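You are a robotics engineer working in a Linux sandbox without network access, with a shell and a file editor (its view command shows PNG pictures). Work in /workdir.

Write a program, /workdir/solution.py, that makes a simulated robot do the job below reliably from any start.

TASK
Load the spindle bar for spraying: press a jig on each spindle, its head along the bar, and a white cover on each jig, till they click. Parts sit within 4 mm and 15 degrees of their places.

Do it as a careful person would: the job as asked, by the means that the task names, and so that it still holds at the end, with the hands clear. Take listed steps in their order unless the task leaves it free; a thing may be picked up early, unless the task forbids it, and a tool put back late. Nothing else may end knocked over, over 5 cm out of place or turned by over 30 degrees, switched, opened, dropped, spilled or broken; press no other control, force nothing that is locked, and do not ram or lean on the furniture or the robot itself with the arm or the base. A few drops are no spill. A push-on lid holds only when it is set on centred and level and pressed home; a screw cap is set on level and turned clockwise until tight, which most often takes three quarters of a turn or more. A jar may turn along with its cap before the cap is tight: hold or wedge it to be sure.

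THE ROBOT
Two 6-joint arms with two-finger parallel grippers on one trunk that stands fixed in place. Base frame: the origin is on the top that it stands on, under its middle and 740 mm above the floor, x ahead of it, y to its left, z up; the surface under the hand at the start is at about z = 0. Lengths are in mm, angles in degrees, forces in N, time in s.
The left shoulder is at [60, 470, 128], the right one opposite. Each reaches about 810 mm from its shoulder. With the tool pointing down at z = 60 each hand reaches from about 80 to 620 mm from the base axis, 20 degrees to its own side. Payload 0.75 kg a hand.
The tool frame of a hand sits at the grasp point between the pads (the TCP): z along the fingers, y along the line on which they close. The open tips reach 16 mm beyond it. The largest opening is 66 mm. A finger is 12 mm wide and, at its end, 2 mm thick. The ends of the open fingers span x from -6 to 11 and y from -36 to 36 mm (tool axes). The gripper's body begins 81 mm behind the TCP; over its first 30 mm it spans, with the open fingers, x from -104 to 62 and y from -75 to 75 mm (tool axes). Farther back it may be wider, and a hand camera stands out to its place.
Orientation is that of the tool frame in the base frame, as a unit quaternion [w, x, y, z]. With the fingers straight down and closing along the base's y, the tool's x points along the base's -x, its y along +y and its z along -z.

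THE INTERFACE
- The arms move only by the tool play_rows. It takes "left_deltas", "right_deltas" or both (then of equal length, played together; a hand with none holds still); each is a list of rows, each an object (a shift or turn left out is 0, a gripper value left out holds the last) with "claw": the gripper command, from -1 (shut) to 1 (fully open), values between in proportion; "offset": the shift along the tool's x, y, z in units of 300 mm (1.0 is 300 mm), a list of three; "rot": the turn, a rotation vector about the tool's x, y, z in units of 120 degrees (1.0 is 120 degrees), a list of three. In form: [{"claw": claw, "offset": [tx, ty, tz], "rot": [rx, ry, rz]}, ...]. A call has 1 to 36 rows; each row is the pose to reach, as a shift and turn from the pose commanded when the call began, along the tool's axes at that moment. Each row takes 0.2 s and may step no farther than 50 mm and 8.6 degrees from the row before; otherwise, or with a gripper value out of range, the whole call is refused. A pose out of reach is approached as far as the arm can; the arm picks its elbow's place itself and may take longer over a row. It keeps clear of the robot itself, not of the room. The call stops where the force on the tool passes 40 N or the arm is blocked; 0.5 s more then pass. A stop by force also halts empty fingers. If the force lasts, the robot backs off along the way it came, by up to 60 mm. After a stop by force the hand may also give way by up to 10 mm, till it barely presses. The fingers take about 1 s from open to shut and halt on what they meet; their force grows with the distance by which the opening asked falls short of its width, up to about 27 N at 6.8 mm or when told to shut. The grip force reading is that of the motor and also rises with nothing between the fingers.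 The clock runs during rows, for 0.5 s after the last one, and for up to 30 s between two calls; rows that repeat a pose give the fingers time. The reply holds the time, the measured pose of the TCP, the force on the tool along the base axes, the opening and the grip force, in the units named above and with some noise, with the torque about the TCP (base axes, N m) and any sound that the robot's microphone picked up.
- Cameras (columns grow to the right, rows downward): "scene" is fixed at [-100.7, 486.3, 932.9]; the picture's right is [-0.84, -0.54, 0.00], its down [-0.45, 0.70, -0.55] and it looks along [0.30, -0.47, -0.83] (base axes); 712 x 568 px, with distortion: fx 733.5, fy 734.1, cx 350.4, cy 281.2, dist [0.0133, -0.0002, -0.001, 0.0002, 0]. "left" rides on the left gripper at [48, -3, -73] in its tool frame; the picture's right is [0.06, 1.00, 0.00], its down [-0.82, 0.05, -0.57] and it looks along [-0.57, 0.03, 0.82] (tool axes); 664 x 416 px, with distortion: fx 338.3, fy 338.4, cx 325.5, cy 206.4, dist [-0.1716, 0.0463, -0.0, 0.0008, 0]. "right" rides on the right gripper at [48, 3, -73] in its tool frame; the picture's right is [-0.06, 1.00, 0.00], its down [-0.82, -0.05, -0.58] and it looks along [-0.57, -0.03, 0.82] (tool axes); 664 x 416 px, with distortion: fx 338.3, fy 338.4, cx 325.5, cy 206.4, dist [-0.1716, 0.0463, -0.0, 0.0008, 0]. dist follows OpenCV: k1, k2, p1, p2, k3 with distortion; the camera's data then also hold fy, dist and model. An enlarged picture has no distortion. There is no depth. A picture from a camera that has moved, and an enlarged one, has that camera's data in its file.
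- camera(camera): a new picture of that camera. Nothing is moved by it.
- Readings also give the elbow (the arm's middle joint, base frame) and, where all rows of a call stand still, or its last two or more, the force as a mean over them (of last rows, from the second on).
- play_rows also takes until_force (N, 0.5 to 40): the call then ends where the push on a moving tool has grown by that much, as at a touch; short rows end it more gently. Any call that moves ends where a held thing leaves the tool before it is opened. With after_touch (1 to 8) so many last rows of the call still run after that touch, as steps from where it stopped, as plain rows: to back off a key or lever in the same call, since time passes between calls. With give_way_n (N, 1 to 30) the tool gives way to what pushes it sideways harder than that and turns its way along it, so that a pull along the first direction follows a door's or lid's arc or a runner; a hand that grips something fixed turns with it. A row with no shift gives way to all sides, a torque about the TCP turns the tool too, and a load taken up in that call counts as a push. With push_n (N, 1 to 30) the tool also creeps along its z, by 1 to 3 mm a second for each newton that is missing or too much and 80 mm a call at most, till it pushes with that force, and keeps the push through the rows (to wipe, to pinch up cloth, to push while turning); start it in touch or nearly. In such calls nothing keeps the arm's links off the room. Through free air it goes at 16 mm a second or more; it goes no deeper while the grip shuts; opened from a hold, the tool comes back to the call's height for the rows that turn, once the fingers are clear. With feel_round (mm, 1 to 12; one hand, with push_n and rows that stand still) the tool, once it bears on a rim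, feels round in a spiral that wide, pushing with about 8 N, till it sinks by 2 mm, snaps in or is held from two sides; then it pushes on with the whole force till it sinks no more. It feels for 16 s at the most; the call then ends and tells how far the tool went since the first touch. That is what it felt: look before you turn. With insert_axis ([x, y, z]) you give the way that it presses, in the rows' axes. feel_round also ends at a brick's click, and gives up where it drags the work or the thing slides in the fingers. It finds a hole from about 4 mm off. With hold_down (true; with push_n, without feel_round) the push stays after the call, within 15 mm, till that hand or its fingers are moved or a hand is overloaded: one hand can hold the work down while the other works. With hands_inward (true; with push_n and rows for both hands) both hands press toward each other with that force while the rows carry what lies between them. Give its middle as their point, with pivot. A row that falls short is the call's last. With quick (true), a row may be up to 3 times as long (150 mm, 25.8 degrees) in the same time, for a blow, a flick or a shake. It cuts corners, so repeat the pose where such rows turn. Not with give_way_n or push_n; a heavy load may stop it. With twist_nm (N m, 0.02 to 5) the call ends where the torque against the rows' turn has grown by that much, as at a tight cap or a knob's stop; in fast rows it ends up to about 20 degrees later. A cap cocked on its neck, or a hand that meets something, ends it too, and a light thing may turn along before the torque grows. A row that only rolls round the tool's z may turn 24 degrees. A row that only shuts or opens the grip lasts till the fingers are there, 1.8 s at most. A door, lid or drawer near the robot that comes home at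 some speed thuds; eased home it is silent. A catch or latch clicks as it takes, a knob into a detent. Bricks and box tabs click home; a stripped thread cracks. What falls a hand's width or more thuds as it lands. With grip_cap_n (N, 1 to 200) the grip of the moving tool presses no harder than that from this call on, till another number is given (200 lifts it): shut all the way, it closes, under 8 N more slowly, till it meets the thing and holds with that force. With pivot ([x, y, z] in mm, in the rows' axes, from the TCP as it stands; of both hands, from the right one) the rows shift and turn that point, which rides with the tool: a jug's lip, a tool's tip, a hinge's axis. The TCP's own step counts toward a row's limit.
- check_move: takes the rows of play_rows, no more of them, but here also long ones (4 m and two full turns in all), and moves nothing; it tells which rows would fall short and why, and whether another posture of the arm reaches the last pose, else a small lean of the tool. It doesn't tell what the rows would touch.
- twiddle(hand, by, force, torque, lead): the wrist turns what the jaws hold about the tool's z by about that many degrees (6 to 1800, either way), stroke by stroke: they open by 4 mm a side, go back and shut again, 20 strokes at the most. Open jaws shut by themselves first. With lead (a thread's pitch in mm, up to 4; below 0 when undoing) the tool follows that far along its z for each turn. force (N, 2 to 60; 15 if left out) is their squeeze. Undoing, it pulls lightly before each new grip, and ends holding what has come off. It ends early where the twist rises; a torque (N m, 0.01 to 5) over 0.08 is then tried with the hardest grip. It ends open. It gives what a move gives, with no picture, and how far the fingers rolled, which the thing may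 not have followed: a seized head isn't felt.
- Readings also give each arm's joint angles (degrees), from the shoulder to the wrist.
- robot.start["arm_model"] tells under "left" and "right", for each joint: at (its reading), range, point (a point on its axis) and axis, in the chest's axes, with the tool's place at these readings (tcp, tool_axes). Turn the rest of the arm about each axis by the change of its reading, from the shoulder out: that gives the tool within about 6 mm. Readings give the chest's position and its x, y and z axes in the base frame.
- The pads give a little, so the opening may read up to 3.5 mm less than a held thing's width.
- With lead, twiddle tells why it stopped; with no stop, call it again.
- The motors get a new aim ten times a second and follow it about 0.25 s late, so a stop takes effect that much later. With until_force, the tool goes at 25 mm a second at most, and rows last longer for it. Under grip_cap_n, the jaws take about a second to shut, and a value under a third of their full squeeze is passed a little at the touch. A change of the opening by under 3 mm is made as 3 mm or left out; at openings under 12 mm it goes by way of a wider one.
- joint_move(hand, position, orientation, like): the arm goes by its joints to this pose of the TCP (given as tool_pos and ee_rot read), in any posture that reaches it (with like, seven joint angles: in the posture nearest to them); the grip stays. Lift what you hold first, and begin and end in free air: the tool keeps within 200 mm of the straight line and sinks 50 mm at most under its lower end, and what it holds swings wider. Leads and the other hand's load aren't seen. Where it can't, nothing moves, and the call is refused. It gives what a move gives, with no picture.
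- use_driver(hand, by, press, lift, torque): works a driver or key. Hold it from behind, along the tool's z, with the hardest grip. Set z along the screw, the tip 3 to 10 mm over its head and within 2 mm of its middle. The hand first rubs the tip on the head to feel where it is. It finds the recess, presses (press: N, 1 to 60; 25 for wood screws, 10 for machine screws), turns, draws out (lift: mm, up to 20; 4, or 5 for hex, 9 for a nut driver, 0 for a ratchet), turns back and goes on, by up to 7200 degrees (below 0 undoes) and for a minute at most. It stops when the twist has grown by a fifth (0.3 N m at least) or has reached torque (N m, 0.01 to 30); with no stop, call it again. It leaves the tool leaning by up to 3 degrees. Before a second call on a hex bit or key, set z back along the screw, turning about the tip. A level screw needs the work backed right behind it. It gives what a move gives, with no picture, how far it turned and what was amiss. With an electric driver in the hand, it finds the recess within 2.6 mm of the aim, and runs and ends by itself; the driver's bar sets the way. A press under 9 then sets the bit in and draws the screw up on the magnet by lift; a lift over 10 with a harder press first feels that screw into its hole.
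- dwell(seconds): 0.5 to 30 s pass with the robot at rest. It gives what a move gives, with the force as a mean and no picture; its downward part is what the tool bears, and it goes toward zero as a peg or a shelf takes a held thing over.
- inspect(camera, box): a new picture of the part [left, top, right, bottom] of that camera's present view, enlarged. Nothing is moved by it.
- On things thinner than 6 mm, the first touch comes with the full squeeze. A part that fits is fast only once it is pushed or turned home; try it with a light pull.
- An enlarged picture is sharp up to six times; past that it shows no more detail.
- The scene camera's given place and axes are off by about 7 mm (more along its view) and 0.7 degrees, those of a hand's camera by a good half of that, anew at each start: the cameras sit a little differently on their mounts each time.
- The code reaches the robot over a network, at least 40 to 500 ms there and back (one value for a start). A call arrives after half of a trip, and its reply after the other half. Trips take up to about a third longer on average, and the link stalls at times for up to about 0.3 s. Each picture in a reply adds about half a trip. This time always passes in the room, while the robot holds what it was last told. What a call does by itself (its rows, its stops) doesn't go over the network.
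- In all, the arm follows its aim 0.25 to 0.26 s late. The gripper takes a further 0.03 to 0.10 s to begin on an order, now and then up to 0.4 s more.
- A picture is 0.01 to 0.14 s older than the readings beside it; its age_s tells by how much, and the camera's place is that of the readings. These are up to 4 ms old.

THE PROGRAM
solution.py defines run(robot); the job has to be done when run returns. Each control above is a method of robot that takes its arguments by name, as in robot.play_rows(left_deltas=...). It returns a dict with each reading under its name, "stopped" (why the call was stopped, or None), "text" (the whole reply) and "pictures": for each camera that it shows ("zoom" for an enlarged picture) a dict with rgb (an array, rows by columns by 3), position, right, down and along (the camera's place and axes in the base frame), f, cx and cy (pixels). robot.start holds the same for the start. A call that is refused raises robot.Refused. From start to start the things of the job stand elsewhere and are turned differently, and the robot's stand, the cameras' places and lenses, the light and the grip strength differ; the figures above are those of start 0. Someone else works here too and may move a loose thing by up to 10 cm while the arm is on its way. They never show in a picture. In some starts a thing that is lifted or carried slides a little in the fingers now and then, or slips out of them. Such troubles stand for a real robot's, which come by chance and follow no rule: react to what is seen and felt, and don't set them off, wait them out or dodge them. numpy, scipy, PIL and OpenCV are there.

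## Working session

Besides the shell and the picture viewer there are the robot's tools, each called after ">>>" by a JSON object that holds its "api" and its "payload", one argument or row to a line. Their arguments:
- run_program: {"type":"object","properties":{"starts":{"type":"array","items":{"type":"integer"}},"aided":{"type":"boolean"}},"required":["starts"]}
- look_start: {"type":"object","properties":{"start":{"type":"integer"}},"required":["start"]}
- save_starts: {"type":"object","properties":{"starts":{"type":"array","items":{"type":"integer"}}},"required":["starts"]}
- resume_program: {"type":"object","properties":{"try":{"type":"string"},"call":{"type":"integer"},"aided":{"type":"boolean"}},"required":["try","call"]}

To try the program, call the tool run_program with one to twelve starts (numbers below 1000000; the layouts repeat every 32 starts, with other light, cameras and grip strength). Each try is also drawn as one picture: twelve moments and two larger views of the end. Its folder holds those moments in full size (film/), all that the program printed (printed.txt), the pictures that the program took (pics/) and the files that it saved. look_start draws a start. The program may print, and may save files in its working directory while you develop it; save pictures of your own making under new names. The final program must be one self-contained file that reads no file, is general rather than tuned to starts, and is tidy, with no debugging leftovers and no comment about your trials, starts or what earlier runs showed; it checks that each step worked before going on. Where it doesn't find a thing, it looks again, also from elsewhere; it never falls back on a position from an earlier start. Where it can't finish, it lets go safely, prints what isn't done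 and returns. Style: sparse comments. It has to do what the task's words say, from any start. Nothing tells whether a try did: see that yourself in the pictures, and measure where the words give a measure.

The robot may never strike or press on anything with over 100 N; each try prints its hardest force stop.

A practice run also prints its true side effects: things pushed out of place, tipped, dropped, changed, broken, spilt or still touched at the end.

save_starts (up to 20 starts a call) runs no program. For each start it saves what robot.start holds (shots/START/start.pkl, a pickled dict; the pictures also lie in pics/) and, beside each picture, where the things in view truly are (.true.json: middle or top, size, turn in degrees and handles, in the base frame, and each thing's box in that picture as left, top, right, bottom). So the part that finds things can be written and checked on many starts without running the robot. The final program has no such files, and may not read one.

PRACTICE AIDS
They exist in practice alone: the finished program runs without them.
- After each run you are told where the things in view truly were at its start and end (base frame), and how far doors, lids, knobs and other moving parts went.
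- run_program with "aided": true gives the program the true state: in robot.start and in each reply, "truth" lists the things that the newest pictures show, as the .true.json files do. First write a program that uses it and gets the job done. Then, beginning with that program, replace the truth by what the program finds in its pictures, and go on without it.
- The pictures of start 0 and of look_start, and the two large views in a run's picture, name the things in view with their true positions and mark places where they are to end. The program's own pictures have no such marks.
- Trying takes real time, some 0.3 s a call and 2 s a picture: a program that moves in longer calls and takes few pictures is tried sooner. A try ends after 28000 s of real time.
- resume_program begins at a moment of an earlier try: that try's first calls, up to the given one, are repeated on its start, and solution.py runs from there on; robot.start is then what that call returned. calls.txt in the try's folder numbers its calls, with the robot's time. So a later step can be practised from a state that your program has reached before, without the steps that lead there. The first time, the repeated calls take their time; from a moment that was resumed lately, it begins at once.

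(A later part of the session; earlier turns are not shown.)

```bash
cd /workdir && sed -n 1010,1500p solution.py
```

```text
    """The least of these distances, up to the limit."""
    local = (cloud - T[:3, 3].astype(np.float32)) @ T[:3, :3].astype(np.float32)
    x, y, z = local.T
    least = limit
    near = local[(np.abs(x) < 28 + limit) & (np.abs(y) < opening / 2 + 26 + limit) & (z < 16 + limit) & (z > -73 - limit)]
    if len(near):
        least = min(least, finger_distance(near, opening).min())
    near = local[(z < limit - 64) & (z > -260) & (np.abs(y) < 81 + limit) & (np.abs(x + 22) < 91 + limit)]
    if len(near):
        least = min(least, body_distance(near).min() - 5)
    if held is not None:
        shape, in_hand = held
        near = local[(np.abs(local - apply(in_hand, shape.centre).astype(np.float32)) < shape.radius + limit).all(1)]
        if len(near):
            least = min(least, shape.distance(apply(inv(in_hand), near)).min())
    return float(least)


# ---------------------------------------------------------------- arms

MIRROR = np.array([-1, 1, 1, -1, 1, -1])
PARK = np.array([0.0, -22, 92, 0, 100, 0])
# Postures of the left arm from which its camera sees the table from many sides.
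SURVEY = np.array([[-12, -22, 112, -8, 90, 56], [-6, -4, 90, -2, 100, 80], [2, 10, 68, -14, 114, 144], [-8, -22, 112, -26, 60, 146],
                   [-70, -2, 104, 56, 34, 120], [-48, 20, 66, -4, 50, 112], [-22, 0, 94, -50, 96, 0], [-74, 34, 42, 40, 90, -96],
                   [-72, -22, 106, -20, 72, -66], [-72, -23, 123, 2, 72, -58], [-70, -23, 120, 0, 66, -116],
                   [-28, -6, 106, -64, 60, -76]], float)
# The joints have friction and are soft: the command must lead them, turning backward and forward, and more under a load.
LEADS = np.array([[-0.12, -0.15, 0, -0.2, -0.18, -0.2], [0.08, -0.2, 0, 0.2, 0.25, 0.15]])
LIFT_LEADS = np.array([[0, 0, 0], [1.75, 2.25, 1], [-3.3, 2.3, 1], [0, 0, 0], [0, 0, 0], [0, 0, 0]])     # per metre of reach
GIVE = np.array([0.2, 0.2, 0.2, 0.7, 0.7, 0.7])     # per N m
WIDE, NARROW = 12.0, 7.0        # by how much the fingers open beyond a part
STANDOFF, LIFT = 45.0, 50.0
WAYS_UP = np.vstack([UP] + [spin(2, range(0, 360, 45)) @ spin(1, tilt) @ UP for tilt in (25, 50, 75)])


class Arm:
    """One arm. Joint angles are as the robot reads them; tool poses are the corrected ones."""

    def __init__(self, robot, side, scene):
        self.robot, self.side, self.scene = robot, side, scene
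        self.held = None        # (part, its pose in the hand)
        self.model = Model(side, robot.start)
        self.heard = set()
        self.take(robot.start)
        self.command, self.anchored = self.q, False
        self.leads = LEADS.copy()

    def take(self, reply):
        w, *xyz = reply[self.side + "_ee_rot"]
        self.q = inverse(self.side, pose(Rotation.from_quat([*xyz, w]).as_matrix(), reply[self.side + "_tool_pos"]))
        self.opening = float(reply[self.side + "_opening"])
        self.force = np.array(reply[self.side + "_force"])
        self.reply = reply
        heard = [line for line in reply.get("text", "").splitlines() if line.startswith("heard")]
        self.heard |= {sound for line in heard for sound in ("snap", "click", "pop", "thud") if sound in line}

    @property
    def tool(self):
        return self.model.tool(self.q)

    @property
    def clicked(self):
        return bool(self.heard & {"snap", "click"})

    @property
    def load(self):
        return self.held and (self.held[0].shape, self.held[1])

    @property
    def bears(self):
        """Whether the hand pushes on something harder than the joints' friction can make it seem."""
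        return self.force[2] > 12 or norm(self.force) > 19

    def cloud(self, robot=KEEP_OUT):
        return self.scene.cloud(*(self.held or ())[:1], robot=robot)

    def lead(self, q, way):
        """By how much the command must lead joints that turn this way (-1 to 1)."""
        tool, elbow, wrist = forward(self.side, q)
        reach = (np.array([elbow, wrist, tool[:3, 3]]) - SHOULDER[self.side]) @ spin(2, q[0])[:, 0] / 1000
        return (1 - way) / 2 * (self.leads[0] - LIFT_LEADS @ reach) + (1 + way) / 2 * self.leads[1]

    def anchor(self):
        """Makes the commanded pose a known one again."""
        command = self.q + self.lead(self.q, 0)
        T = forward(self.side, command)[0]
        *xyz, w = Rotation.from_matrix(T[:3, :3]).as_quat().tolist()
        with contextlib.suppress(self.robot.Refused):
            self.take(self.robot.joint_move(hand=self.side, position=T[:3, 3].tolist(), orientation=[w, *xyz]))
            self.command, self.anchored = command, True

    def play(self, path, opening=None, **options):
        """Plays joint angles as rows. Returns why it stopped, or None."""
        path = list(path)
        while path:
            back = inv(forward(self.side, self.command)[0])
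            rows = []
            for q in path[:36]:
                step = back @ forward(self.side, q)[0]
                turn = rotvec(step[:3, :3])
                if rows and (norm(turn) > 115 or norm(step[:3, 3]) > 290):
                    break
                rows.append({"offset": (step[:3, 3] / 300).tolist(), "rot": (turn / 120).tolist()})
                if opening is not None:
                    rows[-1]["claw"] = float(np.clip(opening / 33 - 1, -1, 1))
            try:
                self.take(self.robot.play_rows(**{self.side + "_deltas": rows}, **options))
            except self.robot.Refused as refusal:
                return str(refusal)
            self.command, path = path[len(rows) - 1], path[len(rows):]
            stopped = self.reply["stopped"] or ("hand out of reach" in self.reply["text"] and "the hand can't get there")
            if stopped:
                self.command, self.anchored = self.q, False
                return stopped
        return None

    def steps(self, corners, shift_step=40, turn_step=7.5):
        """Rows along straight joint paths from the commanded angles through the corners."""
        path = [self.command]
        for q in corners:
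            fine = np.linspace(path[-1], q, 21)
            poses = forward(self.side, fine)[0]
            moved, turned = gap(poses[1:], poses[:-1])
            count = 20 * max(moved.max() / shift_step, turned.max() / turn_step, np.abs(fine[1] - fine[0]).max() / (1.5 * turn_step))
            path += list(np.linspace(path[-1], q, int(count) + 2)[1:])
        return path[1:]

    def shortfall(self, q):
        """Tells if the arm has come to rest far from these joint angles; its command is then unknown."""
        moved, turned = gap(self.tool, self.model.tool(q))
        if moved > 45 or turned > 9:
            self.anchored = False
            return "the arm fell short"
        return None

    def go(self, *corners, opening=None):
        if not self.anchored:
            self.anchor()
        way = corners[-1] - ([self.q] + list(corners))[-2]
        last = corners[-1] + self.lead(corners[-1], np.clip(way, -1, 1))
        stopped = self.play(self.steps([*corners[:-1], last]) + [last], opening) or self.shortfall(corners[-1])
        if stopped:
            raise Trouble(stopped)

    def look(self):
        return View(self.robot.camera(camera=self.side)["pictures"][self.side], self.model, self.opening)

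    def is_free(self, corners, cloud, opening, margin):
        """Whether the straight joint paths through the corners keep clear; near the ends it may be tighter."""
        counts = [int(np.abs(b - a) @ [0.7, 0.7, 0.6, 0.3, 0.3, 0.2] + 2) for a, b in zip(corners, corners[1:])]
        q = np.vstack([np.linspace(a, b, n) for a, b, n in zip(corners, corners[1:], counts)])
        poses = self.model.tool(q)
        held = self.load
        heights = table_clearance(poses, opening)
        if held:
            heights = np.minimum(heights, apply(poses @ held[1], held[0].points[::5])[..., 2].min(1))

        def spare(k):
            return min(heights[k], clearance(poses[k], opening, cloud, held))

        moved = np.r_[0, np.cumsum(np.abs(np.diff(q, axis=0)).max(1))]
        needed = np.minimum(margin, np.minimum(spare(0) + moved, max(spare(-1), -1) + moved[-1] - moved) - 1)
        return room(q[1:]).min() > min(0, room(q[0])) and all(spare(k) >= needed[k] for k in np.argsort(heights))

    def route(self, start, goal, cloud, opening, margin):
        """Corners of a free joint path, or None."""
        def lifted(q, by):
            back = np.clip(q[1] - PARK[1], 0, by)
            return q - [0, back, 1.25 * by - back, 0, 0, 0]

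        options = [[]] + [[lifted(start, a)] * (a > 0) + [lifted(goal, b)] * (b > 0)
                          for a, b in sorted(itertools.product((0, 8, 18, 32), repeat=2), key=sum)[1:]]
        random = np.random.default_rng(0)
        for k in range(90):
            swing = [random.uniform(-0.3, 0) * (k % 3 == 1), 0, 0, 0, 0, 0]
            ends = [lifted(q + q * swing, random.uniform(0, 30)) + random.normal(0, [4, 0, 6, 8, 8, 8]) for q in (start, goal)]
            options.append([ends[0], (start + goal) / 2 * [0.7, 0, 0, 1, 0, 1] + PARK, ends[1]] if k % 3 == 2 else ends)
        return next((via + [goal] for via in options if self.is_free([start, *via, goal], cloud, opening, margin)), None)

    def travel(self, goal, opening=None, needed=True):
        """Goes through free air to these joint angles; it passes close to things only if the move is needed."""
        widest = max(self.opening, opening or 0)
        for margin, robot in [(12, KEEP_OUT)] + [(5, KEEP_OUT), (3, BODY)] * needed:
            cloud = self.cloud(robot)
            cloud = cloud[thin_out(cloud, 5)]
            if room(goal) > 0 and clearance(self.model.tool(goal), widest, cloud) > (-2 if needed else 5):
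                corners = self.route(self.q, goal, cloud, widest, margin)
                if corners:
                    return self.go(*corners, opening=opening)
        raise NoWay("no free way")

    def park(self):
        if np.abs(self.q - PARK).max() > 5:
            self.travel(PARK)

    def glide(self, T, step=8.0, learn=True, **options):
        """Takes the tool straight to T. Returns why it stopped, or None."""
        moved, turned = gap(self.tool, T)
        count = max(2, int(max(moved / step, turned / 4)) + 1)
        path = self.model.solve(blend(self.tool, T, np.arange(1, count + 1) / count))
        if room(path).min() < -4:
            raise NoWay("out of reach")
        if not self.anchored:
            self.anchor()
        rows, reached, way = [self.command], self.q, np.zeros(6)
        for q in path:
            turning = np.abs(q - reached) > 0.08
            way = np.where(turning, np.sign(q - reached), way)
            rows.append(np.where(turning, q + self.lead(q, way), rows[-1]))
            reached = np.where(turning, q, reached)
        stopped = self.play(self.steps(rows[1:]), **options) or self.shortfall(path[-1])
        if learn and not stopped and not self.bears and np.abs(path[-1] - self.q).max() < 2.5:
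            self.leads += 0.4 * np.clip(path[-1] - self.q, -1, 1) * [way < 0, way > 0] - 0.05 * (self.leads - LEADS)
            self.leads = np.clip(self.leads, LEADS - 1.2, LEADS + 1.2)
        return stopped

    def reach(self, T, **options):
        stopped = self.glide(T, **options)
        if stopped:
            raise Trouble(stopped)

    def settle(self, T, tolerance=1.0, tries=5, point=FINGER_TIP):
        """Corrects the command until this point of the tool rests where T has it."""
        for _ in range(tries):
            if self.bears or norm(apply(self.tool, point) - apply(T, point)) < tolerance:
                break
            self.reach(T)

    def leave(self):
        """Takes the hand up, or back if it is empty, by the way on which it catches least on anything."""
        T, cloud = self.tool, self.cloud()
        cloud = cloud[norm(cloud - apply(T, [0, 0, -60]), axis=1) < 220]
        before = distances(T, self.opening, cloud, self.load)
        cloud, before = cloud[before < LIFT + 5], np.minimum(before[before < LIFT + 5], 5)
        ways = np.vstack([WAYS_UP, -T[:3, 2]])
        goals = pose(p=LIFT * ways) @ T

        def catching(k):
            return sum((before - distances(step, self.opening, cloud, self.load)).max(initial=0) ** 2
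                       for step in blend(T, goals[k], np.arange(1, 11) / 10))

        costs = np.where(room(self.model.solve(goals)) > -2, 8 * (1 - ways @ ways[0 if self.held else -1]), np.inf)
        index, cost = cheapest(costs, catching, len(ways))
        if index is None or (cost > 400 and not self.held):
            raise NoWay("no way out")
        self.reach(goals[index], learn=False)

    def back_out(self):
        """Goes from among things into free air; empty fingers open first."""
        if not self.held and self.opening < 60:
            self.grip(self.opening + WIDE)
        if apply(self.tool, FINGER_TIP)[2] < 190:
            self.leave()

    def grip(self, opening):
        self.play([self.command] * 2, opening)

    def lead_for(self, force, point):
        """By how much the command must lead the joints to exert this force at a point."""
        local = apply(inv(self.tool), point)
        levers = (apply(self.model.tool(self.q + 0.01 * np.eye(6)), local) - point) / np.radians(0.01) / 1000
        return GIVE * (levers @ force)


# ---------------------------------------------------------------- grasps and rests

# A tool pose in a part's axes, the width between the fingers there, and whether the part can be mounted so.
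# A nudge is a grasp that is off centre or askew: the closing fingers draw the part into the grasp called centred.
Grasp = collections.namedtuple("Grasp", "pose width cost mounts centred", defaults=[None])


class Grasps:
    def __init__(self, rows):
        self.rows = list(rows)
        self.poses, self.widths, self.costs, self.mounts = (np.array([row[k] for row in self.rows]) for k in range(4))
        self.nudges = np.array([row.centred is not None for row in self.rows])

    def above_table(self, T, slack=0.0):
        """Which grasps of a part at T keep the hand off the table."""
        good = np.zeros(len(self.poses), bool)
        for width in np.unique(self.widths):
            good[self.widths == width] = table_clearance(T @ self.poses[self.widths == width], width + slack) > 1.2
        return good


def grasp_rows(shape, point, frame, lean, depth, width, cost, mounts, nudges=False):
    """Both ways round, the hand leans in over a point of the part with its fingertips by depth beyond it."""
    beyond = (depth - 6 * abs(np.sin(np.radians(lean)))) / np.cos(np.radians(lean))
    for flip in spin(2, [0, 180]):
        hand = pose(spin(1, lean) @ flip) @ shift([0, 0, beyond] - FINGER_TIP)
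        T = pose(frame, point) @ hand
        # Seen end on, a cover doesn't tell how it lies in the fingers.
        end_on = ramp(abs(T[0, :3] @ SIGHT), 0.8, 0.94) if shape is COVER else 0
        if end_on == 1 or clearance(T, width + 8, shape.points[::2]) < 2.5:
            continue
        grasp = Grasp(T, width, cost + 4 * end_on + 2 * (shape is JIG and T[2, 0] > 0.3 and T[2, 3] < 60), mounts)
        yield grasp
        for sign, (aside, yaw) in itertools.product((-1, 1), [(10, 0), (min(20, 28 - width / 2), 0), (0, 20), (0, 38)] * nudges):
            T = pose(frame, point) @ pose(spin(2, sign * yaw), (0, sign * aside, 0)) @ hand
            span = next((span for span in range(int(width), 59, 2) if clearance(T, span + 4, shape.points[::2]) > 2), None)
            if span:
                yield Grasp(T, span, abs(lean) / 30 + yaw / 20, False, grasp)


def jig_grasps():
    """Across the socket from any side, across the neck, across the head from above, and at need from its crown to a wall's edge."""
    sideways = np.array([[0, 1, 0], [0, 0, -1], [-1, 0, 0]], float)
    for height, roll, lean, depth in itertools.product((12, 19, 26, 32), range(0, 360, 15), (-45, -30, -15, 0, 15, 27, 35, 42), (5, 9)):
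        cost = abs(height - 26) / 8 + 2 * abs(np.sin(np.radians(roll))) + (depth < 9) / 2
        yield from grasp_rows(JIG, (0, 0, height), spin(2, roll) @ sideways, lean, depth, 12, cost, True, (height, roll % 180, depth) == (26, 0, 5))
    for roll, lean in itertools.product((0, 180), (-30, -15, 0, 10)):
        yield from grasp_rows(JIG, (0, 3.2, 51), spin(2, roll) @ sideways, lean, 7, 10.5, 3, True)
    for x, lean in itertools.product((-17, 17), range(-45, 46, 15)):
        yield from grasp_rows(JIG, (x, 0, 86), spin(1, 180), lean, 8, 20, 2 + abs(lean) / 30, True)
    for x, lean, (roll, z, depth, width) in itertools.product((-22, 22), range(-60, 61, 15), [(90, 84, 5, 31), (-90, 89, 4, 20)]):
        yield from grasp_rows(JIG, (x, 0, z), spin(0, roll), lean, depth, width, 12 + abs(lean) / 30, False)


def cover_grasps():
    """Across the walls from the crown or the open side; and from the walls' edges to the crown, the deeper the better."""
    edgewise = [(90, 1, 10.5, 28.8, 0), (70, -1.2, 3, 33.2, 2), (90, 1, 5, 29, 4), (90, 0, -5.5, 29, 30)]
    for x, lean in itertools.product((0, -12, 12, -26, 26), range(-60, 61, 15)):
        cost, ear = abs(x) / 8 + abs(lean) / 30, 2.6 * (abs(x) > 20)
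        for depth, extra in ((9, 0), (4, 1)) if not ear else ():
            yield from grasp_rows(COVER, (x, 0, 2), spin(1, 180), lean, depth, 24.2, cost + extra, abs(lean) < 50, x == 0)
            yield from grasp_rows(COVER, (x, 0, -4), np.eye(3), lean, depth, 24.2, cost + extra, False, x == 0)
        for sign, (roll, z, depth, width, extra) in itertools.product((-1, 1), edgewise):
            frame = spin(0, sign * roll) @ spin(1, 180)
            yield from grasp_rows(COVER, (x, 0, z - ear / 2), frame, lean, depth, width + ear, cost + extra + ear, False, x == 0 and extra > 2)


def pressing(point, yaws, leans):
    """Tool poses that set the fingertips on a point from above."""
    return np.array([pose(spin(2, yaw) @ spin(1, 180 + lean), point) @ shift([5 * np.sign(lean), 0, 0] - FINGER_TIP)
                     for yaw in yaws for lean in leans])


JIG.grasps, COVER.grasps = Grasps(jig_grasps()), Grasps(cover_grasps())


def tipped(shape, rest, a, b, angle):
    """A rest turned about the line from a to b on the table; let go there, the part falls back."""
    T = shift(*a, 0) @ pose(rot(angle * unit([*np.subtract(b, a), 0]))) @ shift(-a[0], -a[1], 0) @ rest
    return [raised(T, -apply(T, shape.points)[:, 2].min()), rest]


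# Ways to put a part on the table: its pose when it is let go, and the pose that it then takes.
FACE_DOWN, FACE_UP = pose(spin(0, 87), (0, 50, 6.4)), pose(spin(0, -90), (0, -50, 10.5))
JIG.rests = np.array([[FACE_DOWN] * 2, [FACE_UP] * 2] + [
    tipped(JIG, rest, (s * x, 50), (s * 31, -35), -s * angle)
    for angle in (30, 55) for rest, x in ((FACE_DOWN, 0), (FACE_UP, 31)) for s in (-1, 1)])
JIG.rest_costs = [0, 0] + [5] * 4 + [9] * 4
STANDING, ON_CROWN = shift(0, 0, 15.8), pose(spin(0, 180), (0, 0, 15.5))
LYING, ON_END = pose(spin(0, [-90, 90]), (0, 0, 12.1)), pose(spin(1, [-90, 90]), (0, 0, 36.1))
COVER.rests = np.array([[rest] * 2 for rest in (STANDING, *LYING, *ON_END, ON_CROWN)])
COVER.rest_costs = [0, 0, 0, 0, 0, 20]
SPOTS = (pose(p=grid(np.arange(120, 361, 40), np.arange(-360, 401, 40), [0]))[:, None] @ pose(spin(2, np.arange(0, 360, 30)))).reshape(-1, 4, 4)
SHARED_SPOT = np.array([240.0, 0, 0])


# ---------------------------------------------------------------- planning

EASY_LIMITS = LIMITS + [[4, -4], [2, -4], [10, -3], [6, -6], [4, -4], [6, -6]]


class Move:
    """An arm takes a part and lets it go at goal: on a spindle, or on the table, where it comes to rest. A nudge has no goal."""

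    def __init__(self, cost, arm=None, part=None, grasp=None, goal=None, pin=None, rest=None):
        self.cost, self.arm, self.part, self.grasp = cost, arm, part, grasp
        self.goal, self.pin, self.rest = goal, pin, rest


def strain(arm, poses):
    """Cost of an arm's way in to these tool poses and up from them; infinite where it can't go."""
    q = arm.model.solve(np.array([poses, poses @ shift(0, 0, -STANDOFF), raised(poses, LIFT)]))
    spare = room(q, EASY_LIMITS).min(0)
    return np.where((spare > 0) & (np.ptp(q, axis=0).max(-1) < 40), 10 / (np.abs(spare) + 5), np.inf)


@functools.lru_cache(maxsize=None)
def spot_strains(arm, shape, rest):
    """The grasps that can mount a part from this rest, and their costs at each spot."""
    T, grasps = shape.rests[rest, 1], shape.grasps
    good = np.flatnonzero(grasps.mounts & grasps.above_table(T, WIDE))
    costs = [strain(arm, SPOTS @ T @ grasps.poses[grasp]) + grasps.costs[grasp] for grasp in good]
    return good, np.reshape(costs, (len(good), len(SPOTS))).astype(np.float32)


def crowding(T, width, cloud, picking=True):
    """Cost of how close the hand passes things on its way in to T and up from it, and the opening to have there."""
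    options = [(np.inf, width + NARROW)]
    cloud = cloud[norm(cloud - apply(T, [0, 0, -120]), axis=1) < 215]
    for opening, extra in ((width + NARROW, 2.5), (width + WIDE, 0)):
        if picking and table_clearance(T, opening) < 1.2:
            break
        least = 8.0
        for leg in [(T @ shift(0, 0, -back), opening) for back in (0, 15, 30, STANDOFF)] + [(raised(T, up), width) for up in (LIFT / 2, LIFT)]:
            least = min(least, clearance(*leg, cloud, limit=8.0))
            if least < -1.5:
                return min(options)
        options.append((extra + (8 - least) / 1.5 + 4 * max(0, 2 - least), opening))
    return min(options)


class Planner:
    """Finds moves for the loose parts of one shape; if an arm holds one, for that part as it is held."""

    def __init__(self, scene, arms, shape):
        self.scene, self.arms, self.shape, self.grasps = scene, arms, shape, shape.grasps
        self.parts = [part for part in scene.of(shape) if part.pin is None]
        self.holder = next((arm for arm in arms if arm.held and arm.held[0].shape is shape), None)
        if self.holder:
            part, in_hand = self.holder.held
            self.parts = [part]
            mounts = shape is JIG or (abs(in_hand[1, 1]) > 0.9 and in_hand[2, 2] < -0.5)
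            self.grasps = Grasps(self.grasps.rows + [Grasp(inv(in_hand), self.holder.opening, np.inf, mounts)])
        self.to_come = scene.jigs_to_come()
        self.clouds = {part: scene.cloud(part) for part in self.parts}
        self.goals = [(pin, scene.place(shape, pin) @ turn) for pin in scene.open_pins(shape) for turn in HALF_TURNS]
        self.pins = [pin for pin, _ in self.goals]
        self.mounting = np.array([[np.where(self.grasps.mounts & self.grasps.above_table(goal), strain(arm, goal @ self.grasps.poses), np.inf)
                                   for _, goal in self.goals] for arm in arms]).reshape(len(arms), len(self.goals), len(self.grasps.poses))
        self.known = {}

    def crowding(self, part, T, grasp, picking=True, later=False):
        """With later, also the jigs that are still to be mounted are in the way."""
        if self.holder and T is part.pose:
            return 0.0
        key = part, T.tobytes(), grasp, picking, later
            cloud = np.vstack([self.clouds[part], self.to_come]) if later else self.clouds[part]
            self.known[key] = crowding(T @ self.grasps.poses[grasp], self.grasps.widths[grasp], cloud, picking)[0]

    def picking(self, part, T, nudges=False):
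        """Cost of each grasp, or each nudge, for each arm, apart from crowding."""
        costs = np.full((len(self.arms), len(self.grasps.poses)), np.inf)
        if self.holder and T is part.pose:
            costs[self.arms.index(self.holder), -1] = 0
            return costs
        good = self.grasps.above_table(T, NARROW) & (self.grasps.nudges == nudges)
        costs[:, good] = [strain(arm, T @ self.grasps.poses[good]) + self.grasps.costs[good] for arm in self.arms]
        for failed in self.scene.failed:
            moved, turned = gap(T @ self.grasps.poses, failed)
            costs += 2 * np.exp(-moved / 25) * (1 + 3 * np.exp(-turned / 20))
        return costs

    def best_pick(self, part, T=None, later=False):
        T = part.pose if T is None else T
        return cheapest(self.picking(part, T), lambda _, grasp: self.crowding(part, T, grasp, later=later), 600)

    def hemmed_in(self):
        """For loose parts near the bar: the open spindles on which a jig would make them hard to take."""
        found = {}
        seats = {pin: self.scene.place(JIG, pin) for pin in self.scene.open_pins(JIG)}
        for part in self.parts:
            if seats and not self.holder and self.scene.behind_bar(part.centre) > -200:
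                column = np.vstack([part.points[::3] + up * UP for up in range(0, 140, 10)])
                pins = {pin for pin, seat in seats.items() if JIG.distance(apply(inv(seat), column)).min() < 6}
                index, cost = self.best_pick(part)
                if cost > 12:
                    pins |= {pin for pin, seat in seats.items() if norm(seat[:2, 3] - part.centre[:2]) < 140}
                elif self.best_pick(part, later=True)[1] > cost + 3:
                    T, width = part.pose @ self.grasps.poses[index[1]], self.grasps.widths[index[1]]
                    pins |= {pin for pin, seat in seats.items() if crowding(T, width, apply(seat, JIG.points))[0] > 4}
                if pins:
                    found[part] = np.isin(range(6), list(pins))
        return found

    def touches(self, part, T):
        """Whether the part at T would meet another loose one."""
        return any(self.shape.distance(apply(inv(T), other.points)).min() < 1.2 for other in self.scene.parts
                   if other is not part and other.pin is None and norm(other.centre - T[:3, 3]) < 200)

    def risk(self, part):
        """Cost of taking a part that lies under another one, or whose pose is in doubt."""
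        buried = not self.holder and any(self.touches(part, raised(part.pose, up)) for up in (7, 14, 25))
        return 8.0 * buried + 60 * max(0, 0.48 - part.score)

    def direct(self, part, T, pin_costs, later=False):
        """The best move that takes a part from T onto a spindle."""
        costs = self.picking(part, T)[:, None] + self.mounting + pin_costs[self.pins, None]
        costs[:, [self.touches(part, goal) for _, goal in self.goals]] = np.inf
        index, cost = cheapest(costs, lambda _, goal, grasp: self.crowding(part, T, grasp, True, later)
                               + self.crowding(part, self.goals[goal][1], grasp, False, later), 3000)
        if index is None:
            return Move(np.inf)
        pin, goal = self.goals[index[1]]
        return Move(cost, self.arms[index[0]], part, self.grasps.rows[index[2]], goal, pin)
```

```bash
cd /workdir && ls runs/045_start160/pics/*.png | tail -14 && python - <<'E'
import glob,cv2,numpy as np
fs=sorted(glob.glob('runs/045_start160/pics/*.png'),key=lambda f:int(f.split('/')[-1].split('_')[0]))[-24:]
fs=[fs[k] for k in range(0,24,2)]
ims=[cv2.putText(cv2.resize(cv2.imread(f),(498,312)),f.split('/')[-1],(5,20),0,0.6,(0,255,255),2) for f in fs]
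cv2.imwrite('v/a.jpg',np.vstack([np.hstack(ims[i:i+3]) for i in range(0,12,3)]))
E
```

```text
runs/045_start160/pics/743_left.png
runs/045_start160/pics/745_right.png
runs/045_start160/pics/747_right.png
runs/045_start160/pics/749_right.png
runs/045_start160/pics/751_right.png
runs/045_start160/pics/753_right.png
runs/045_start160/pics/755_right.png
runs/045_start160/pics/758_right.png
runs/045_start160/pics/762_right.png
runs/045_start160/pics/764_right.png
runs/045_start160/pics/766_right.png
runs/045_start160/pics/768_right.png
runs/045_start160/pics/770_right.png
runs/045_start160/pics/773_right.png
```

View /workdir/v/a.jpg

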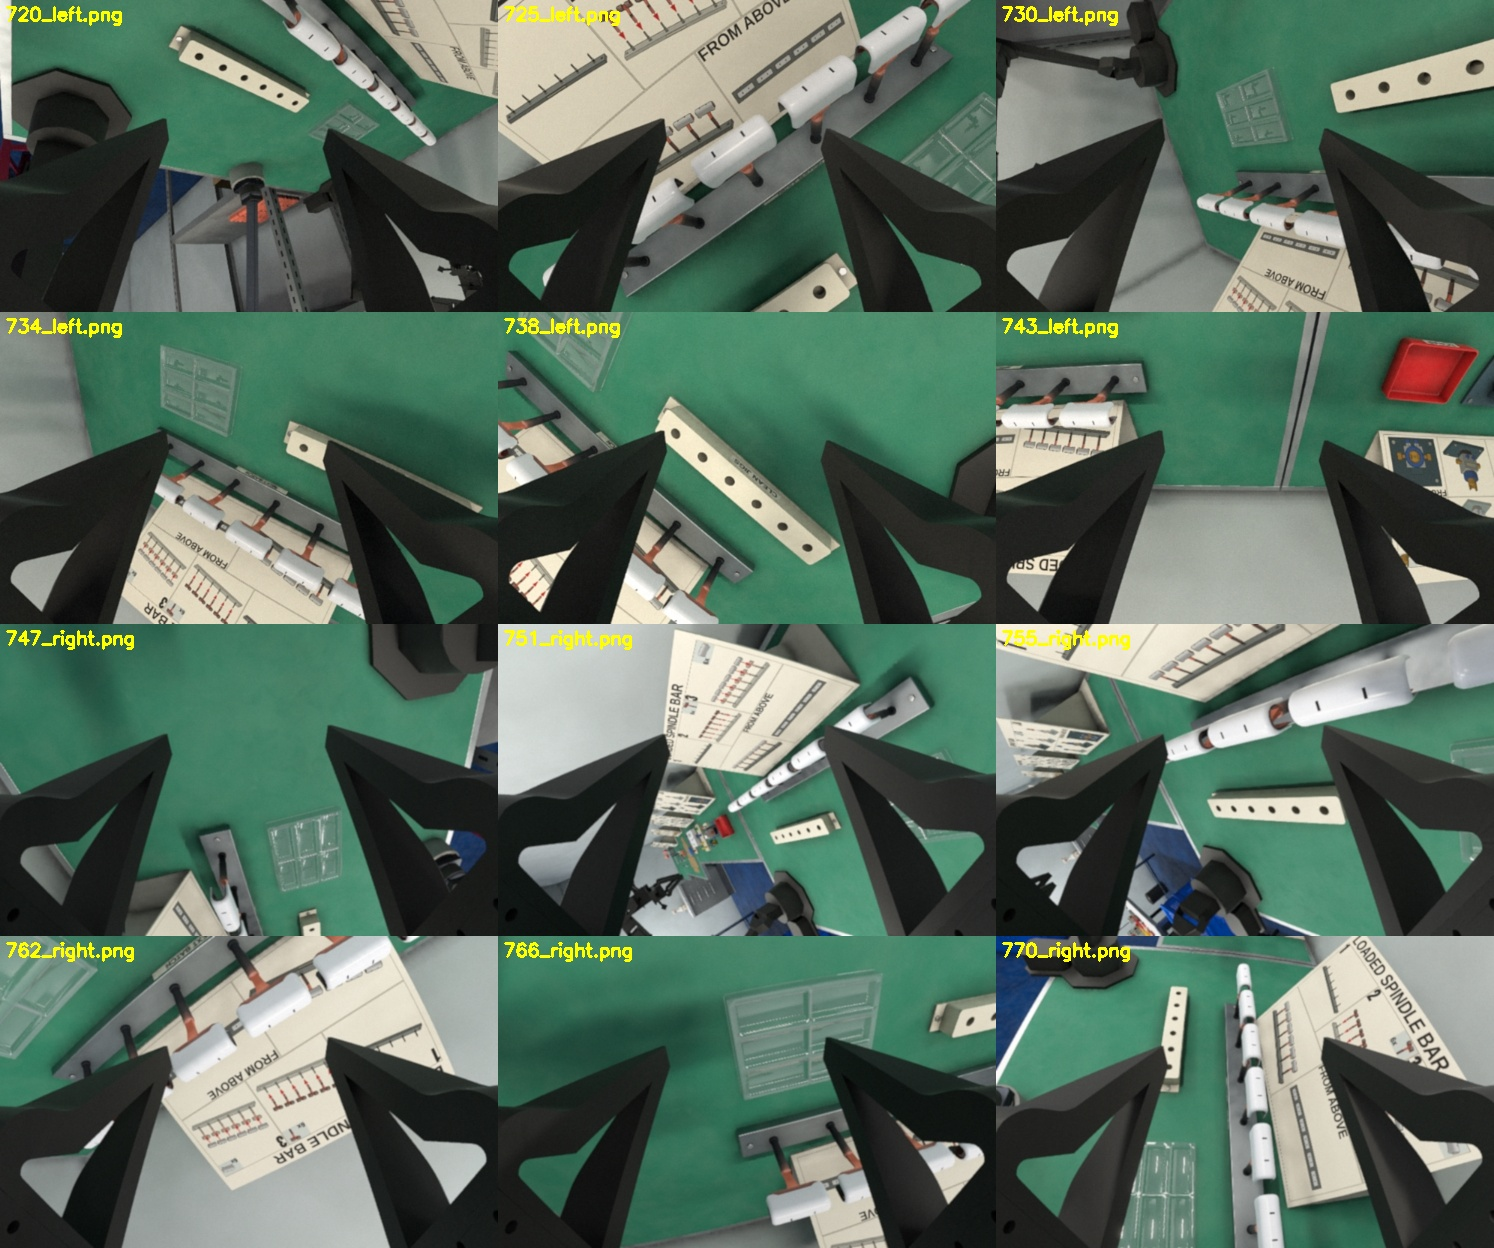

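```bash
cd /workdir && sed -n 1500,1980p solution.py
```

```text
        return Move(cost, self.arms[index[0]], part, self.grasps.rows[index[2]], goal, pin)

    def staged(self, part, pin_costs):
        """The best move that puts a part down where it is easier to take onto a spindle."""
        picks = self.picking(part, part.pose)
        limit = self.best_pick(part)[1] + 8
        for grasp in np.flatnonzero(picks.min(0) < limit):
            picks[:, grasp] += self.crowding(part, part.pose, grasp)
        picks[picks >= limit] = np.inf
        cloud = self.clouds[part]
        things = cKDTree(cloud[cloud[:, 2] < 60, :2])
        best = Move(np.inf)
        for k, (release, rest) in enumerate(self.shape.rests):
            usable = np.where(self.grasps.above_table(raised(release, 2.5 * bool(self.holder))), picks, np.inf)
            options = [np.unravel_index(flat, picks.shape) for flat in np.argsort(usable, axis=None)[:16] if np.isfinite(usable.flat[flat])]
            if not options or usable.min() + 5 + self.shape.rest_costs[k] > best.cost:
                continue
            footprints = apply(SPOTS @ rest, self.shape.points[::len(self.shape.points) // 25])[..., :2]
            free = things.query(footprints, distance_upper_bound=30)[0].min(1) > 20
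            spots = SPOTS[free]
            onward = detour = 25 + pin_costs[self.pins].min(initial=99) + norm(spots[:, :3, 3] - SHARED_SPOT, axis=1) / 25
            for arm, mounting in zip(self.arms, (self.mounting + pin_costs[self.pins, None]).min(1, initial=np.inf)):
                good, costs = spot_strains(arm, self.shape, k)
                onward = np.minimum(onward, (costs[:, free] + mounting[good, None]).min(0, initial=np.inf))
            costs = np.array([picks[arm, grasp] + strain(self.arms[arm], spots @ release @ self.grasps.poses[grasp]) for arm, grasp in options])
            costs += onward + norm(spots[:, :3, 3] - part.centre, axis=1) / 300 + 5 + 3 * part.moves + self.shape.rest_costs[k]

            @functools.lru_cache(maxsize=None)
            def hindrance(spot):
                return max(0, min(detour[spot], self.direct(part, spots[spot] @ rest, pin_costs, self.shape is COVER).cost) - onward[spot])

            def extra(option, spot):
                close = self.crowding(part, spots[spot] @ release, options[option][1], False)
                return close if np.isinf(close) else close + hindrance(spot)

            index, cost = cheapest(np.where(costs < best.cost, costs, np.inf), extra, 150)
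            if cost < best.cost:
                arm, grasp = options[index[0]]
                best = Move(cost, self.arms[arm], part, self.grasps.rows[grasp], spots[index[1]] @ release, rest=spots[index[1]] @ rest)
        return best

    def nudged(self, part):
        """The best move that only draws a part along the table, to where it is easier to take."""
        def drawn(grasp):
            return part.pose @ self.grasps.poses[grasp] @ inv(self.grasps.rows[grasp].centred.pose)

        @functools.lru_cache(maxsize=None)
        def onward(key):
            T = np.reshape(key, (4, 4))
            level = np.abs(T[2] - part.pose[2]) @ [20, 20, 20, 1] < 3
            return self.best_pick(part, T)[1] if level and self.shape.distance(apply(inv(T), self.clouds[part])).min() > 0 else np.inf

        def extra(_, grasp):
            close = self.crowding(part, part.pose, grasp)
            return close if np.isinf(close) else close + onward(tuple(drawn(grasp).round(3).flat))

        index, cost = cheapest(self.picking(part, part.pose, True), extra, 600)
        if index is None:
            return Move(np.inf)
        return Move(cost + 10 + 3 * part.moves, self.arms[index[0]], part, self.grasps.rows[index[1]], rest=drawn(index[1]))

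    def pin_costs(self):
        """Spindles that many parts can reach are kept for later."""
        parts = [part for part in self.scene.of(self.shape) if part.pin is None and not (self.holder and part in self.parts)]
        demand = np.zeros(6)
        for part in parts:
            reachable = np.isfinite(self.picking(part, part.pose)[:, None] + self.mounting).any((0, 2))
            demand[list(itertools.compress(self.pins, reachable))] += 1
        return 0.7 * (demand - demand[demand > 0].min(initial=6)).clip(0)

    def best_move(self, parts, mount, hemmed):
        """The best move of any of these parts; without mount they are only put down elsewhere."""
        moves, shared = [Move(np.inf)], self.pin_costs()
        pin_costs = {part: shared + 60 * sum(pins for other, pins in hemmed.items() if other is not part) for part in parts}

        def offer(part, move):
            move.cost += self.risk(part)
            moves.append(move)

        for part in parts if mount else []:
            offer(part, self.direct(part, part.pose, pin_costs[part]))
        for part in parts:
            picking = self.best_pick(part)[1]
            if min(move.cost for move in moves) > picking + self.risk(part) + 8:
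                offer(part, self.staged(part, shared if part in hemmed else pin_costs[part]))
            if min(move.cost for move in moves) > 15 + self.risk(part) and picking > 11:
                offer(part, self.nudged(part))
        return min(moves, key=lambda move: move.cost)


def next_move(scene, arms):
    """Jigs come before covers; a cover is only moved early if it is in the way, or if the jigs would hem it in."""
    jigs, covers = Planner(scene, arms, JIG), Planner(scene, arms, COVER)
    if covers.holder or not jigs.goals:
        return covers.best_move(covers.parts, not jigs.goals, {})
    hemmed = {**jigs.hemmed_in(), **covers.hemmed_in()}
    move = jigs.best_move(jigs.parts, True, hemmed)
    if move.cost > 12 and not jigs.holder:
        awkward = [jig for jig in jigs.parts if jigs.best_pick(jig)[1] > 6]
        early = [cover for cover in covers.parts if cover in hemmed
                 or (not cover.moves and any(norm(cover.centre - jig.centre) < 110 for jig in awkward))]
        move = min(move, covers.best_move(early, False, {}), key=lambda option: option.cost)
    return move


# ---------------------------------------------------------------- the job

JIG.entry, COVER.entry = PIN_TOP - SEAT_HEIGHT, 100 + 15.8 - COVER_HEIGHT     # where, over its place, a part first meets
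# Ways in which a part may turn and slide between the pads.
SLIPS = np.array([pose(spin(1, turn) @ spin(0, roll), (slide, 0, 10)) @ shift(0, 0, -10)
                  for turn, roll in [(0, 0), (0, -15), (0, 15)] + [(sign * turn, 0) for turn in range(15, 91, 15) for sign in (-1, 1)]
                  for slide in (0, -8, 8)])
# Offsets to try, along the bar and toward its front. A part that sits up is pushed to the back, so the front comes first.
TRIES = np.array([(0, 0.7), (0, 2.5), (2.5, 1.5), (-2.5, 1.5), (0, -1), (0, 4.5), (4, 3.5), (-4, 3.5), (3, -1.5), (-3, -1.5)])


class Job:
    def __init__(self, robot):
        self.scene = Scene()
        self.arms = [Arm(robot, side, self.scene) for side in SIDES]
        self.random = np.random.default_rng(0)
        self.in_doubt = True        # whether things may lie otherwise than the scene has them
        self.touched = False        # whether anything has been handled since the last survey
        self.toured = False

    def tour(self):
        """Pictures of the whole table, each time from other places."""
        views, scatter = [], self.toured * np.array([5, 2, 3, 5, 4, 12])
        self.toured = True
        for arm in self.arms:
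            arm.park()
        for arm in self.arms:
            for q in SURVEY:
                q = np.clip(q + self.random.normal(0, scatter), *EASY_LIMITS.T)
                with contextlib.suppress(NoWay):
                    arm.travel(q if arm.side == "left" else q * MIRROR, 66, needed=False)
                    views.append(arm.look())
            arm.park()
            views.append(arm.look())
        return views

    def survey(self):
        first, models = self.scene.bar is None, [arm.model for arm in self.arms]
        views = self.tour()
        if first and calibrate(models, views) < 400:
            views += self.tour()
            calibrate(models, views)
        self.scene.read(views)
        if first:
            level = self.scene.level()
            for model in models:
                model.level = level
                model.set_errors(model.errors)
        for part in self.scene.loose:
            part.lay()
        self.in_doubt = self.touched = False

    def examine(self, move, opening):
        """Looks at the part from aside and from the way in. Returns whether the move still fits it."""
        arm, part = move.arm, move.part
        T = part.pose @ move.grasp.pose
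        views = []
        rolls = sorted((-90, 90, -55, 55), key=lambda roll: abs(arm.model.solve(T)[5] - roll) - 3 * abs(roll))
        for back, roll in itertools.product((STANDOFF + 35, STANDOFF + 10), rolls):
            with contextlib.suppress(NoWay):
                arm.travel(arm.model.solve(T @ pose(spin(2, roll), (0, 0, -back))), 66, needed=False)
                views.append(arm.look())
                break
        arm.travel(arm.model.solve(T @ shift(0, 0, -STANDOFF)), opening)
        views.append(arm.look())
        both = refit(part.shape, part.pose, views)[0]
        # The last view shares its errors with the grasp, so it has the last word.
        found, score = fit(part.shape, both, views[-1:], CLOSE, (4, 2.5))
        moved = part.shape.displacement(part.pose, found)
        if score < (LIKELY if moved < 8 else PLAIN):
            raise Lost(f"a {part.shape.name} isn't where it was")
        part.pose, part.score = found, max(score, part.score)
        return moved < 8

    def approach(self, arm, T):
        """Brings the fingertips exactly to T; they may just touch something there."""
        self.touched = True
        arm.reach(T, until_force=25)
        arm.settle(T)
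        if arm.bears:
            if norm(apply(arm.tool, FINGER_TIP) - apply(T, FINGER_TIP)) > 3:
                raise Trouble("the fingers have met something")
            arm.reach(raised(arm.tool, 0.5), learn=False)

    def straddle(self, move):
        """Lines the open fingers up just before the part, then goes in."""
        x, _, z = (apply(inv(move.grasp.pose), move.part.shape.points) - FINGER_TIP).T
        for back in (np.clip(3 - z[np.abs(x) < 8].min(), 10, 30), 0):
            self.approach(move.arm, move.part.pose @ move.grasp.pose @ shift(0, 0, -back))

    def pick_up(self, move):
        arm, part = move.arm, move.part
        self.straddle(move)
        arm.grip(0)
        if abs(arm.opening - move.grasp.width) > 4:
            raise Lost(f"the fingers didn't close on a {part.shape.name} as planned")
        arm.held = part, inv(arm.tool) @ part.pose
        arm.leave()
        self.check_hold(arm)

    def nudge(self, move):
        arm, part = move.arm, move.part
        self.straddle(move)
        arm.grip(move.grasp.centred.width + 1)
        part.pose, part.moves = arm.tool @ inv(move.grasp.centred.pose), part.moves + 1
        part.lay()
        arm.back_out()

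    def check_hold(self, arm):
        """Finds the held part in a new picture, which it returns."""
        part, in_hand = arm.held
        view = arm.look()
        if arm.opening < 5:
            raise Lost(f"a {part.shape.name} has left the fingers")
        found, score = fit(part.shape, view.tool @ in_hand, [view], CLOSE)
        if score < PLAIN:
            other, other_score = best_fit(part.shape, view.tool @ SLIPS @ in_hand, [view])
            if other_score > score + 0.12:
                found, score = other, other_score
        if score > LIKELY:
            arm.held = part, inv(view.tool) @ found
        if score < SURE:
            raise Trouble(f"it isn't clear how a {part.shape.name} lies in the fingers")
        return view

    def deliver(self, arm, move=None):
        """Brings the held part to its goal, which is chosen anew if the part lies otherwise in the hand than planned."""
        part = arm.held[0]

        def as_planned():
            return move is not None and part.shape.displacement(arm.held[1], inv(move.grasp.pose)) < 7

        for _ in range(4):
            if not as_planned():
                part.pose = arm.tool @ arm.held[1]
                move = next_move(self.scene, self.arms)
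                if move.part is None:
                    return self.set_aside(arm)
            arm.travel(arm.model.solve(raised(move.goal, LIFT + 5) @ inv(arm.held[1])))
            self.check_hold(arm)
            if as_planned():
                break
        if move.pin is None:
            self.put_down(move)
        else:
            self.mount(move)

    def put_down(self, move):
        arm, part = move.arm, move.part
        # Where the hand would meet the table, it is turned as planned and the part a little otherwise.
        poses = blend(move.goal @ inv(arm.held[1]), move.goal @ inv(move.grasp.pose), np.linspace(0, 1, 6))
        heights = apply(poses @ arm.held[1], part.shape.points)[..., 2].min(1)
        poses[:, 2, 3] += heights[0] - heights
        drops = np.maximum(0, 1 - table_clearance(poses, arm.opening))
        best = np.argmin(drops + np.linspace(0, 1.5, 6) - 5 * np.minimum(0, room(arm.model.solve(poses))))
        T = raised(poses[best], drops[best])
        for up in (10, 0):
            arm.reach(raised(T, up))
            arm.settle(raised(T, up), tries=2)
        arm.held, part.pose, part.moves = None, move.rest, part.moves + 1
        width = arm.opening
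        # The fingers part in steps, so that a tipped part sinks back on the lower one.
        for wider in (7, 16, 26) if abs(T[2, 1]) > 0.4 or gap(move.goal, move.rest)[1] > 5 else (WIDE,):
            arm.grip(width + wider)
            if table_clearance(T, width + wider) < 0.5:
                arm.reach(raised(T, 0.5 - table_clearance(T, width + wider)), learn=False)
        arm.leave()

    def aim(self, move):
        """The goal as a picture from right above it shows it."""
        arm = move.arm
        view = self.check_hold(arm)
        if move.part.shape is COVER:
            return move.goal
        view.hide(apply(view.tool @ arm.held[1], JIG.points[JIG.points[:, 2] < 40]))
        T = self.scene.bar @ shift(PINS[move.pin], 0, 0)
        found, score = fit(SPINDLE, T, [view], (0.1, 0.1, 0.1, 1.5, 1.5, 0.5), (4, 2.5))
        return shift((found - T)[:3, 3] * [1, 1, 0] * (score > 0.5)) @ move.goal

    @staticmethod
    def lower(arm, goal):
        """Lowers the held part to goal. Returns False if it sits up on what it goes on, or goes down beside it."""
        shape, T = arm.held[0].shape, goal @ inv(arm.held[1])
        arm.reach(raised(T, shape.entry + 5))
        arm.settle(raised(T, shape.entry + 5), point=arm.held[1][:3, 3])
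        for up in (1, -3, -11):
            arm.reach(raised(T, shape.entry + up), learn=up > 0)
        x, y, z = (arm.tool @ arm.held[1] - goal)[:3, 3]
        if z > shape.entry - 6.5 or (shape is JIG and np.hypot(x, y) > 3.2):
            return False
        arm.heard -= {"snap", "click"}
        for height in (10, 3, 0):
            if arm.glide(raised(T, height), learn=False):
                break
        return arm.clicked or norm((arm.tool @ arm.held[1] - goal)[:2, 3]) < 5

    def thread(self, move):
        """Sets the held part on; where it misses, it tries round about."""
        arm, shape, bar = move.arm, move.part.shape, self.scene.bar
        for along, forth in TRIES:
            arm.reach(raised(move.goal, shape.entry + 10) @ inv(arm.held[1]))
            if self.lower(arm, shift(bar[:3, :2] @ [along, -forth * np.sign(bar[0, 1])]) @ self.aim(move)):
                return
        arm.reach(raised(move.goal, LIFT) @ inv(arm.held[1]))
        raise Trouble(f"a {shape.name} doesn't go on")

    @staticmethod
    def push(arm, point, most):
        """Pushes straight down on a point, harder and harder, till it clicks."""
        command, start = arm.command, arm.tool[2, 3]
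        for force in range(4, most + 1, 4):
            if arm.clicked or arm.force[2] > most - 2 or arm.tool[2, 3] < start - 9:
                break
            if arm.play([command + arm.lead_for(-force * UP, point)] * 3):
                break
        arm.anchor()

    def mount(self, move):
        arm, part = move.arm, move.part
        self.thread(move)
        self.push(arm, (arm.tool @ arm.held[1])[:3, 3], 32)
        opening = crowding(arm.tool, arm.opening, self.scene.cloud(part), False)[1]
        arm.held, part.pose, part.pin = None, move.goal, move.pin
        part.home, part.pressed, part.was_home = arm.clicked, False, False
        arm.grip(opening + 2)
        arm.reach(arm.tool @ shift(0, 0, -STANDOFF), learn=False)
        self.check_seat(arm, part)

    def check_seat(self, arm, part):
        """A part is home if it has clicked, or if it had before and is still just in its place."""
        view = arm.look()
        found, score = best_fit(part.shape, [part.pose @ shift(x, 0, 0) for x in (0, -6, 6)], [view], (3, 3, 20, 2, 2, 6))
        miss = part.shape.displacement(part.pose, found) if score > SURE else np.inf
        part.home = arm.clicked or (part.was_home and miss < 4)
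        if not part.home and miss > 9:
            raise Lost(f"a {part.shape.name} isn't on as it should be")
        if part.shape is JIG and score > PLAIN:
            self.scene.note_turn(part, found)

    def press_home(self, part):
        """Presses on a part's crown with the fingertips."""
        part.pressed = True
        crown = apply(part.pose, [0, 0, part.shape.high[2]])
        yaw = rotvec(self.scene.bar[:3, :3])[2]
        poses, cloud = pressing(crown, (yaw - 90, yaw + 90), range(-40, 41, 10)), self.scene.cloud(part)
        costs = np.array([strain(arm, poses) + angle_between(poses[:, :3, 2], -UP) / 20 for arm in self.arms])
        index, _ = cheapest(costs, lambda _, k: crowding(poses[k], 22, cloud)[0], 40)
        if index is None:
            raise NoWay(f"no way to press a {part.shape.name}")
        arm, T = self.use(self.arms[index[0]]), poses[index[1]]
        arm.travel(arm.model.solve(raised(T, 40)), 32)
        self.approach(arm, raised(T, 10))
        arm.heard -= {"snap", "click"}
        arm.glide(T, learn=False)
        self.push(arm, crown, 32)
        part.home = arm.clicked
        arm.reach(raised(T, 40), learn=False)
        self.check_seat(arm, part)

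    def use(self, arm):
        for other in self.arms:
            if other is not arm:
                other.park()
        return arm

    def carry_out(self, move):
        arm, part = self.use(move.arm), move.part
        T = part.pose @ move.grasp.pose
        opening = crowding(T, move.grasp.width, self.scene.cloud(part))[1]
        try:
            if self.examine(move, opening):
                (self.nudge if move.goal is None else self.pick_up)(move)
        except Trouble:
            self.scene.failed.append(T)
            raise
        if arm.held:
            self.deliver(arm, move)

    def set_aside(self, arm):
        """Puts the held part down on free table, whichever way up it is."""
        part, in_hand = arm.held
        cloud = self.scene.cloud(part)
        leans = pose(spin(1, range(135, 226, 15)))
        leans[:, 2, 3] = 1.5 - np.minimum(apply(leans @ in_hand, part.shape.points)[..., 2].min(1), table_clearance(leans, arm.opening + WIDE))
        poses = (SPOTS[:, None] @ leans).reshape(-1, 4, 4)
        space = cKDTree(cloud[:, :2]).query(apply(poses @ in_hand, part.shape.centre)[:, :2], distance_upper_bound=100)[0]
        costs = strain(arm, poses) + poses[:, 2, 3] / 10 - np.minimum(space, 100) / 5
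        index, _ = cheapest(costs, lambda k: crowding(poses[k], arm.opening, cloud, False)[0], 300)
        if index is None:
            raise NoWay(f"no room to put a {part.shape.name} down")
        arm.travel(arm.model.solve(raised(poses[index], LIFT)))
        arm.glide(poses[index], learn=False, until_force=12)
        part.pose, arm.held, self.in_doubt = arm.tool @ in_hand, None, True
        arm.back_out()

    def listen(self, arm):
        """A thud tells that something has fallen, a pop that something near the hand has come off."""
        if "pop" in arm.heard:
            for part in self.scene.mounted:
                if norm(part.centre - arm.tool[:3, 3]) < 250 and part is self.scene.topmost(part.pin):
                    part.home, part.pressed, part.was_home = False, False, part.home or part.was_home
        self.in_doubt |= bool(arm.heard & {"pop", "thud"})
        arm.heard.clear()

    def step(self):
        """Does the next thing. Returns whether there was one."""
        for arm in self.arms:
            self.listen(arm)
            if arm.held:
                self.deliver(arm)
                return True
        # A part that is put down again and again hints at an obstacle that isn't there.
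        if self.in_doubt or any(part.moves > 3 for part in self.scene.loose):
            self.survey()
        for part in self.scene.mounted:
            if not part.home and part is self.scene.topmost(part.pin):
                if not part.pressed:
                    self.press_home(part)
                    return True
                part.pin = None     # it won't click as it sits, so it is put on anew
        move = next_move(self.scene, self.arms)
        if move.part is not None:
            self.carry_out(move)
        return move.part is not None

    def free_hands(self, keep):
        """Takes the hands out into free air. What they hold is put down unless they keep it."""
        for arm in self.arms:
            if arm.held:
                arm.grip(0)
                if arm.opening < 5:
                    arm.held, self.in_doubt = None, True
            with contextlib.suppress(Trouble):
                arm.back_out()
            if arm.held and not keep:
                with contextlib.suppress(Trouble):
                    self.set_aside(arm)

    def missing(self):
        """What isn't done."""
        done = {(part.shape, part.pin) for part in self.scene.mounted if part.home or self.scene.topmost(part.pin).home}
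        return [f"{shape.name} on spindle {pin + 1}" for pin in range(6) for shape in (JIG, COVER) if (shape, pin) not in done]

    def work(self):
        troubles = idle = 0     # since the last step that worked
        for _ in range(120):
            try:
                if self.step():
                    troubles = idle = 0
                    continue
                idle += 1
                if idle > 3 or not (self.touched or self.missing()):
                    return
                self.in_doubt = True
            except Trouble as trouble:
                print("Trouble:", trouble)
                troubles += 1
                if troubles > 9:
                    return
                self.in_doubt |= not isinstance(trouble, NoWay) or troubles % 3 == 0
                self.free_hands(keep=troubles % 3 > 0)


def run(robot):
    job = Job(robot)
    try:
        job.work()
    finally:
        job.free_hands(keep=False)
        for arm in job.arms:
            with contextlib.suppress(Trouble):
                arm.park()
    missing = job.missing()
    print("Not done: " + ", ".join(missing) if missing else "All six jigs and covers are home.")
```

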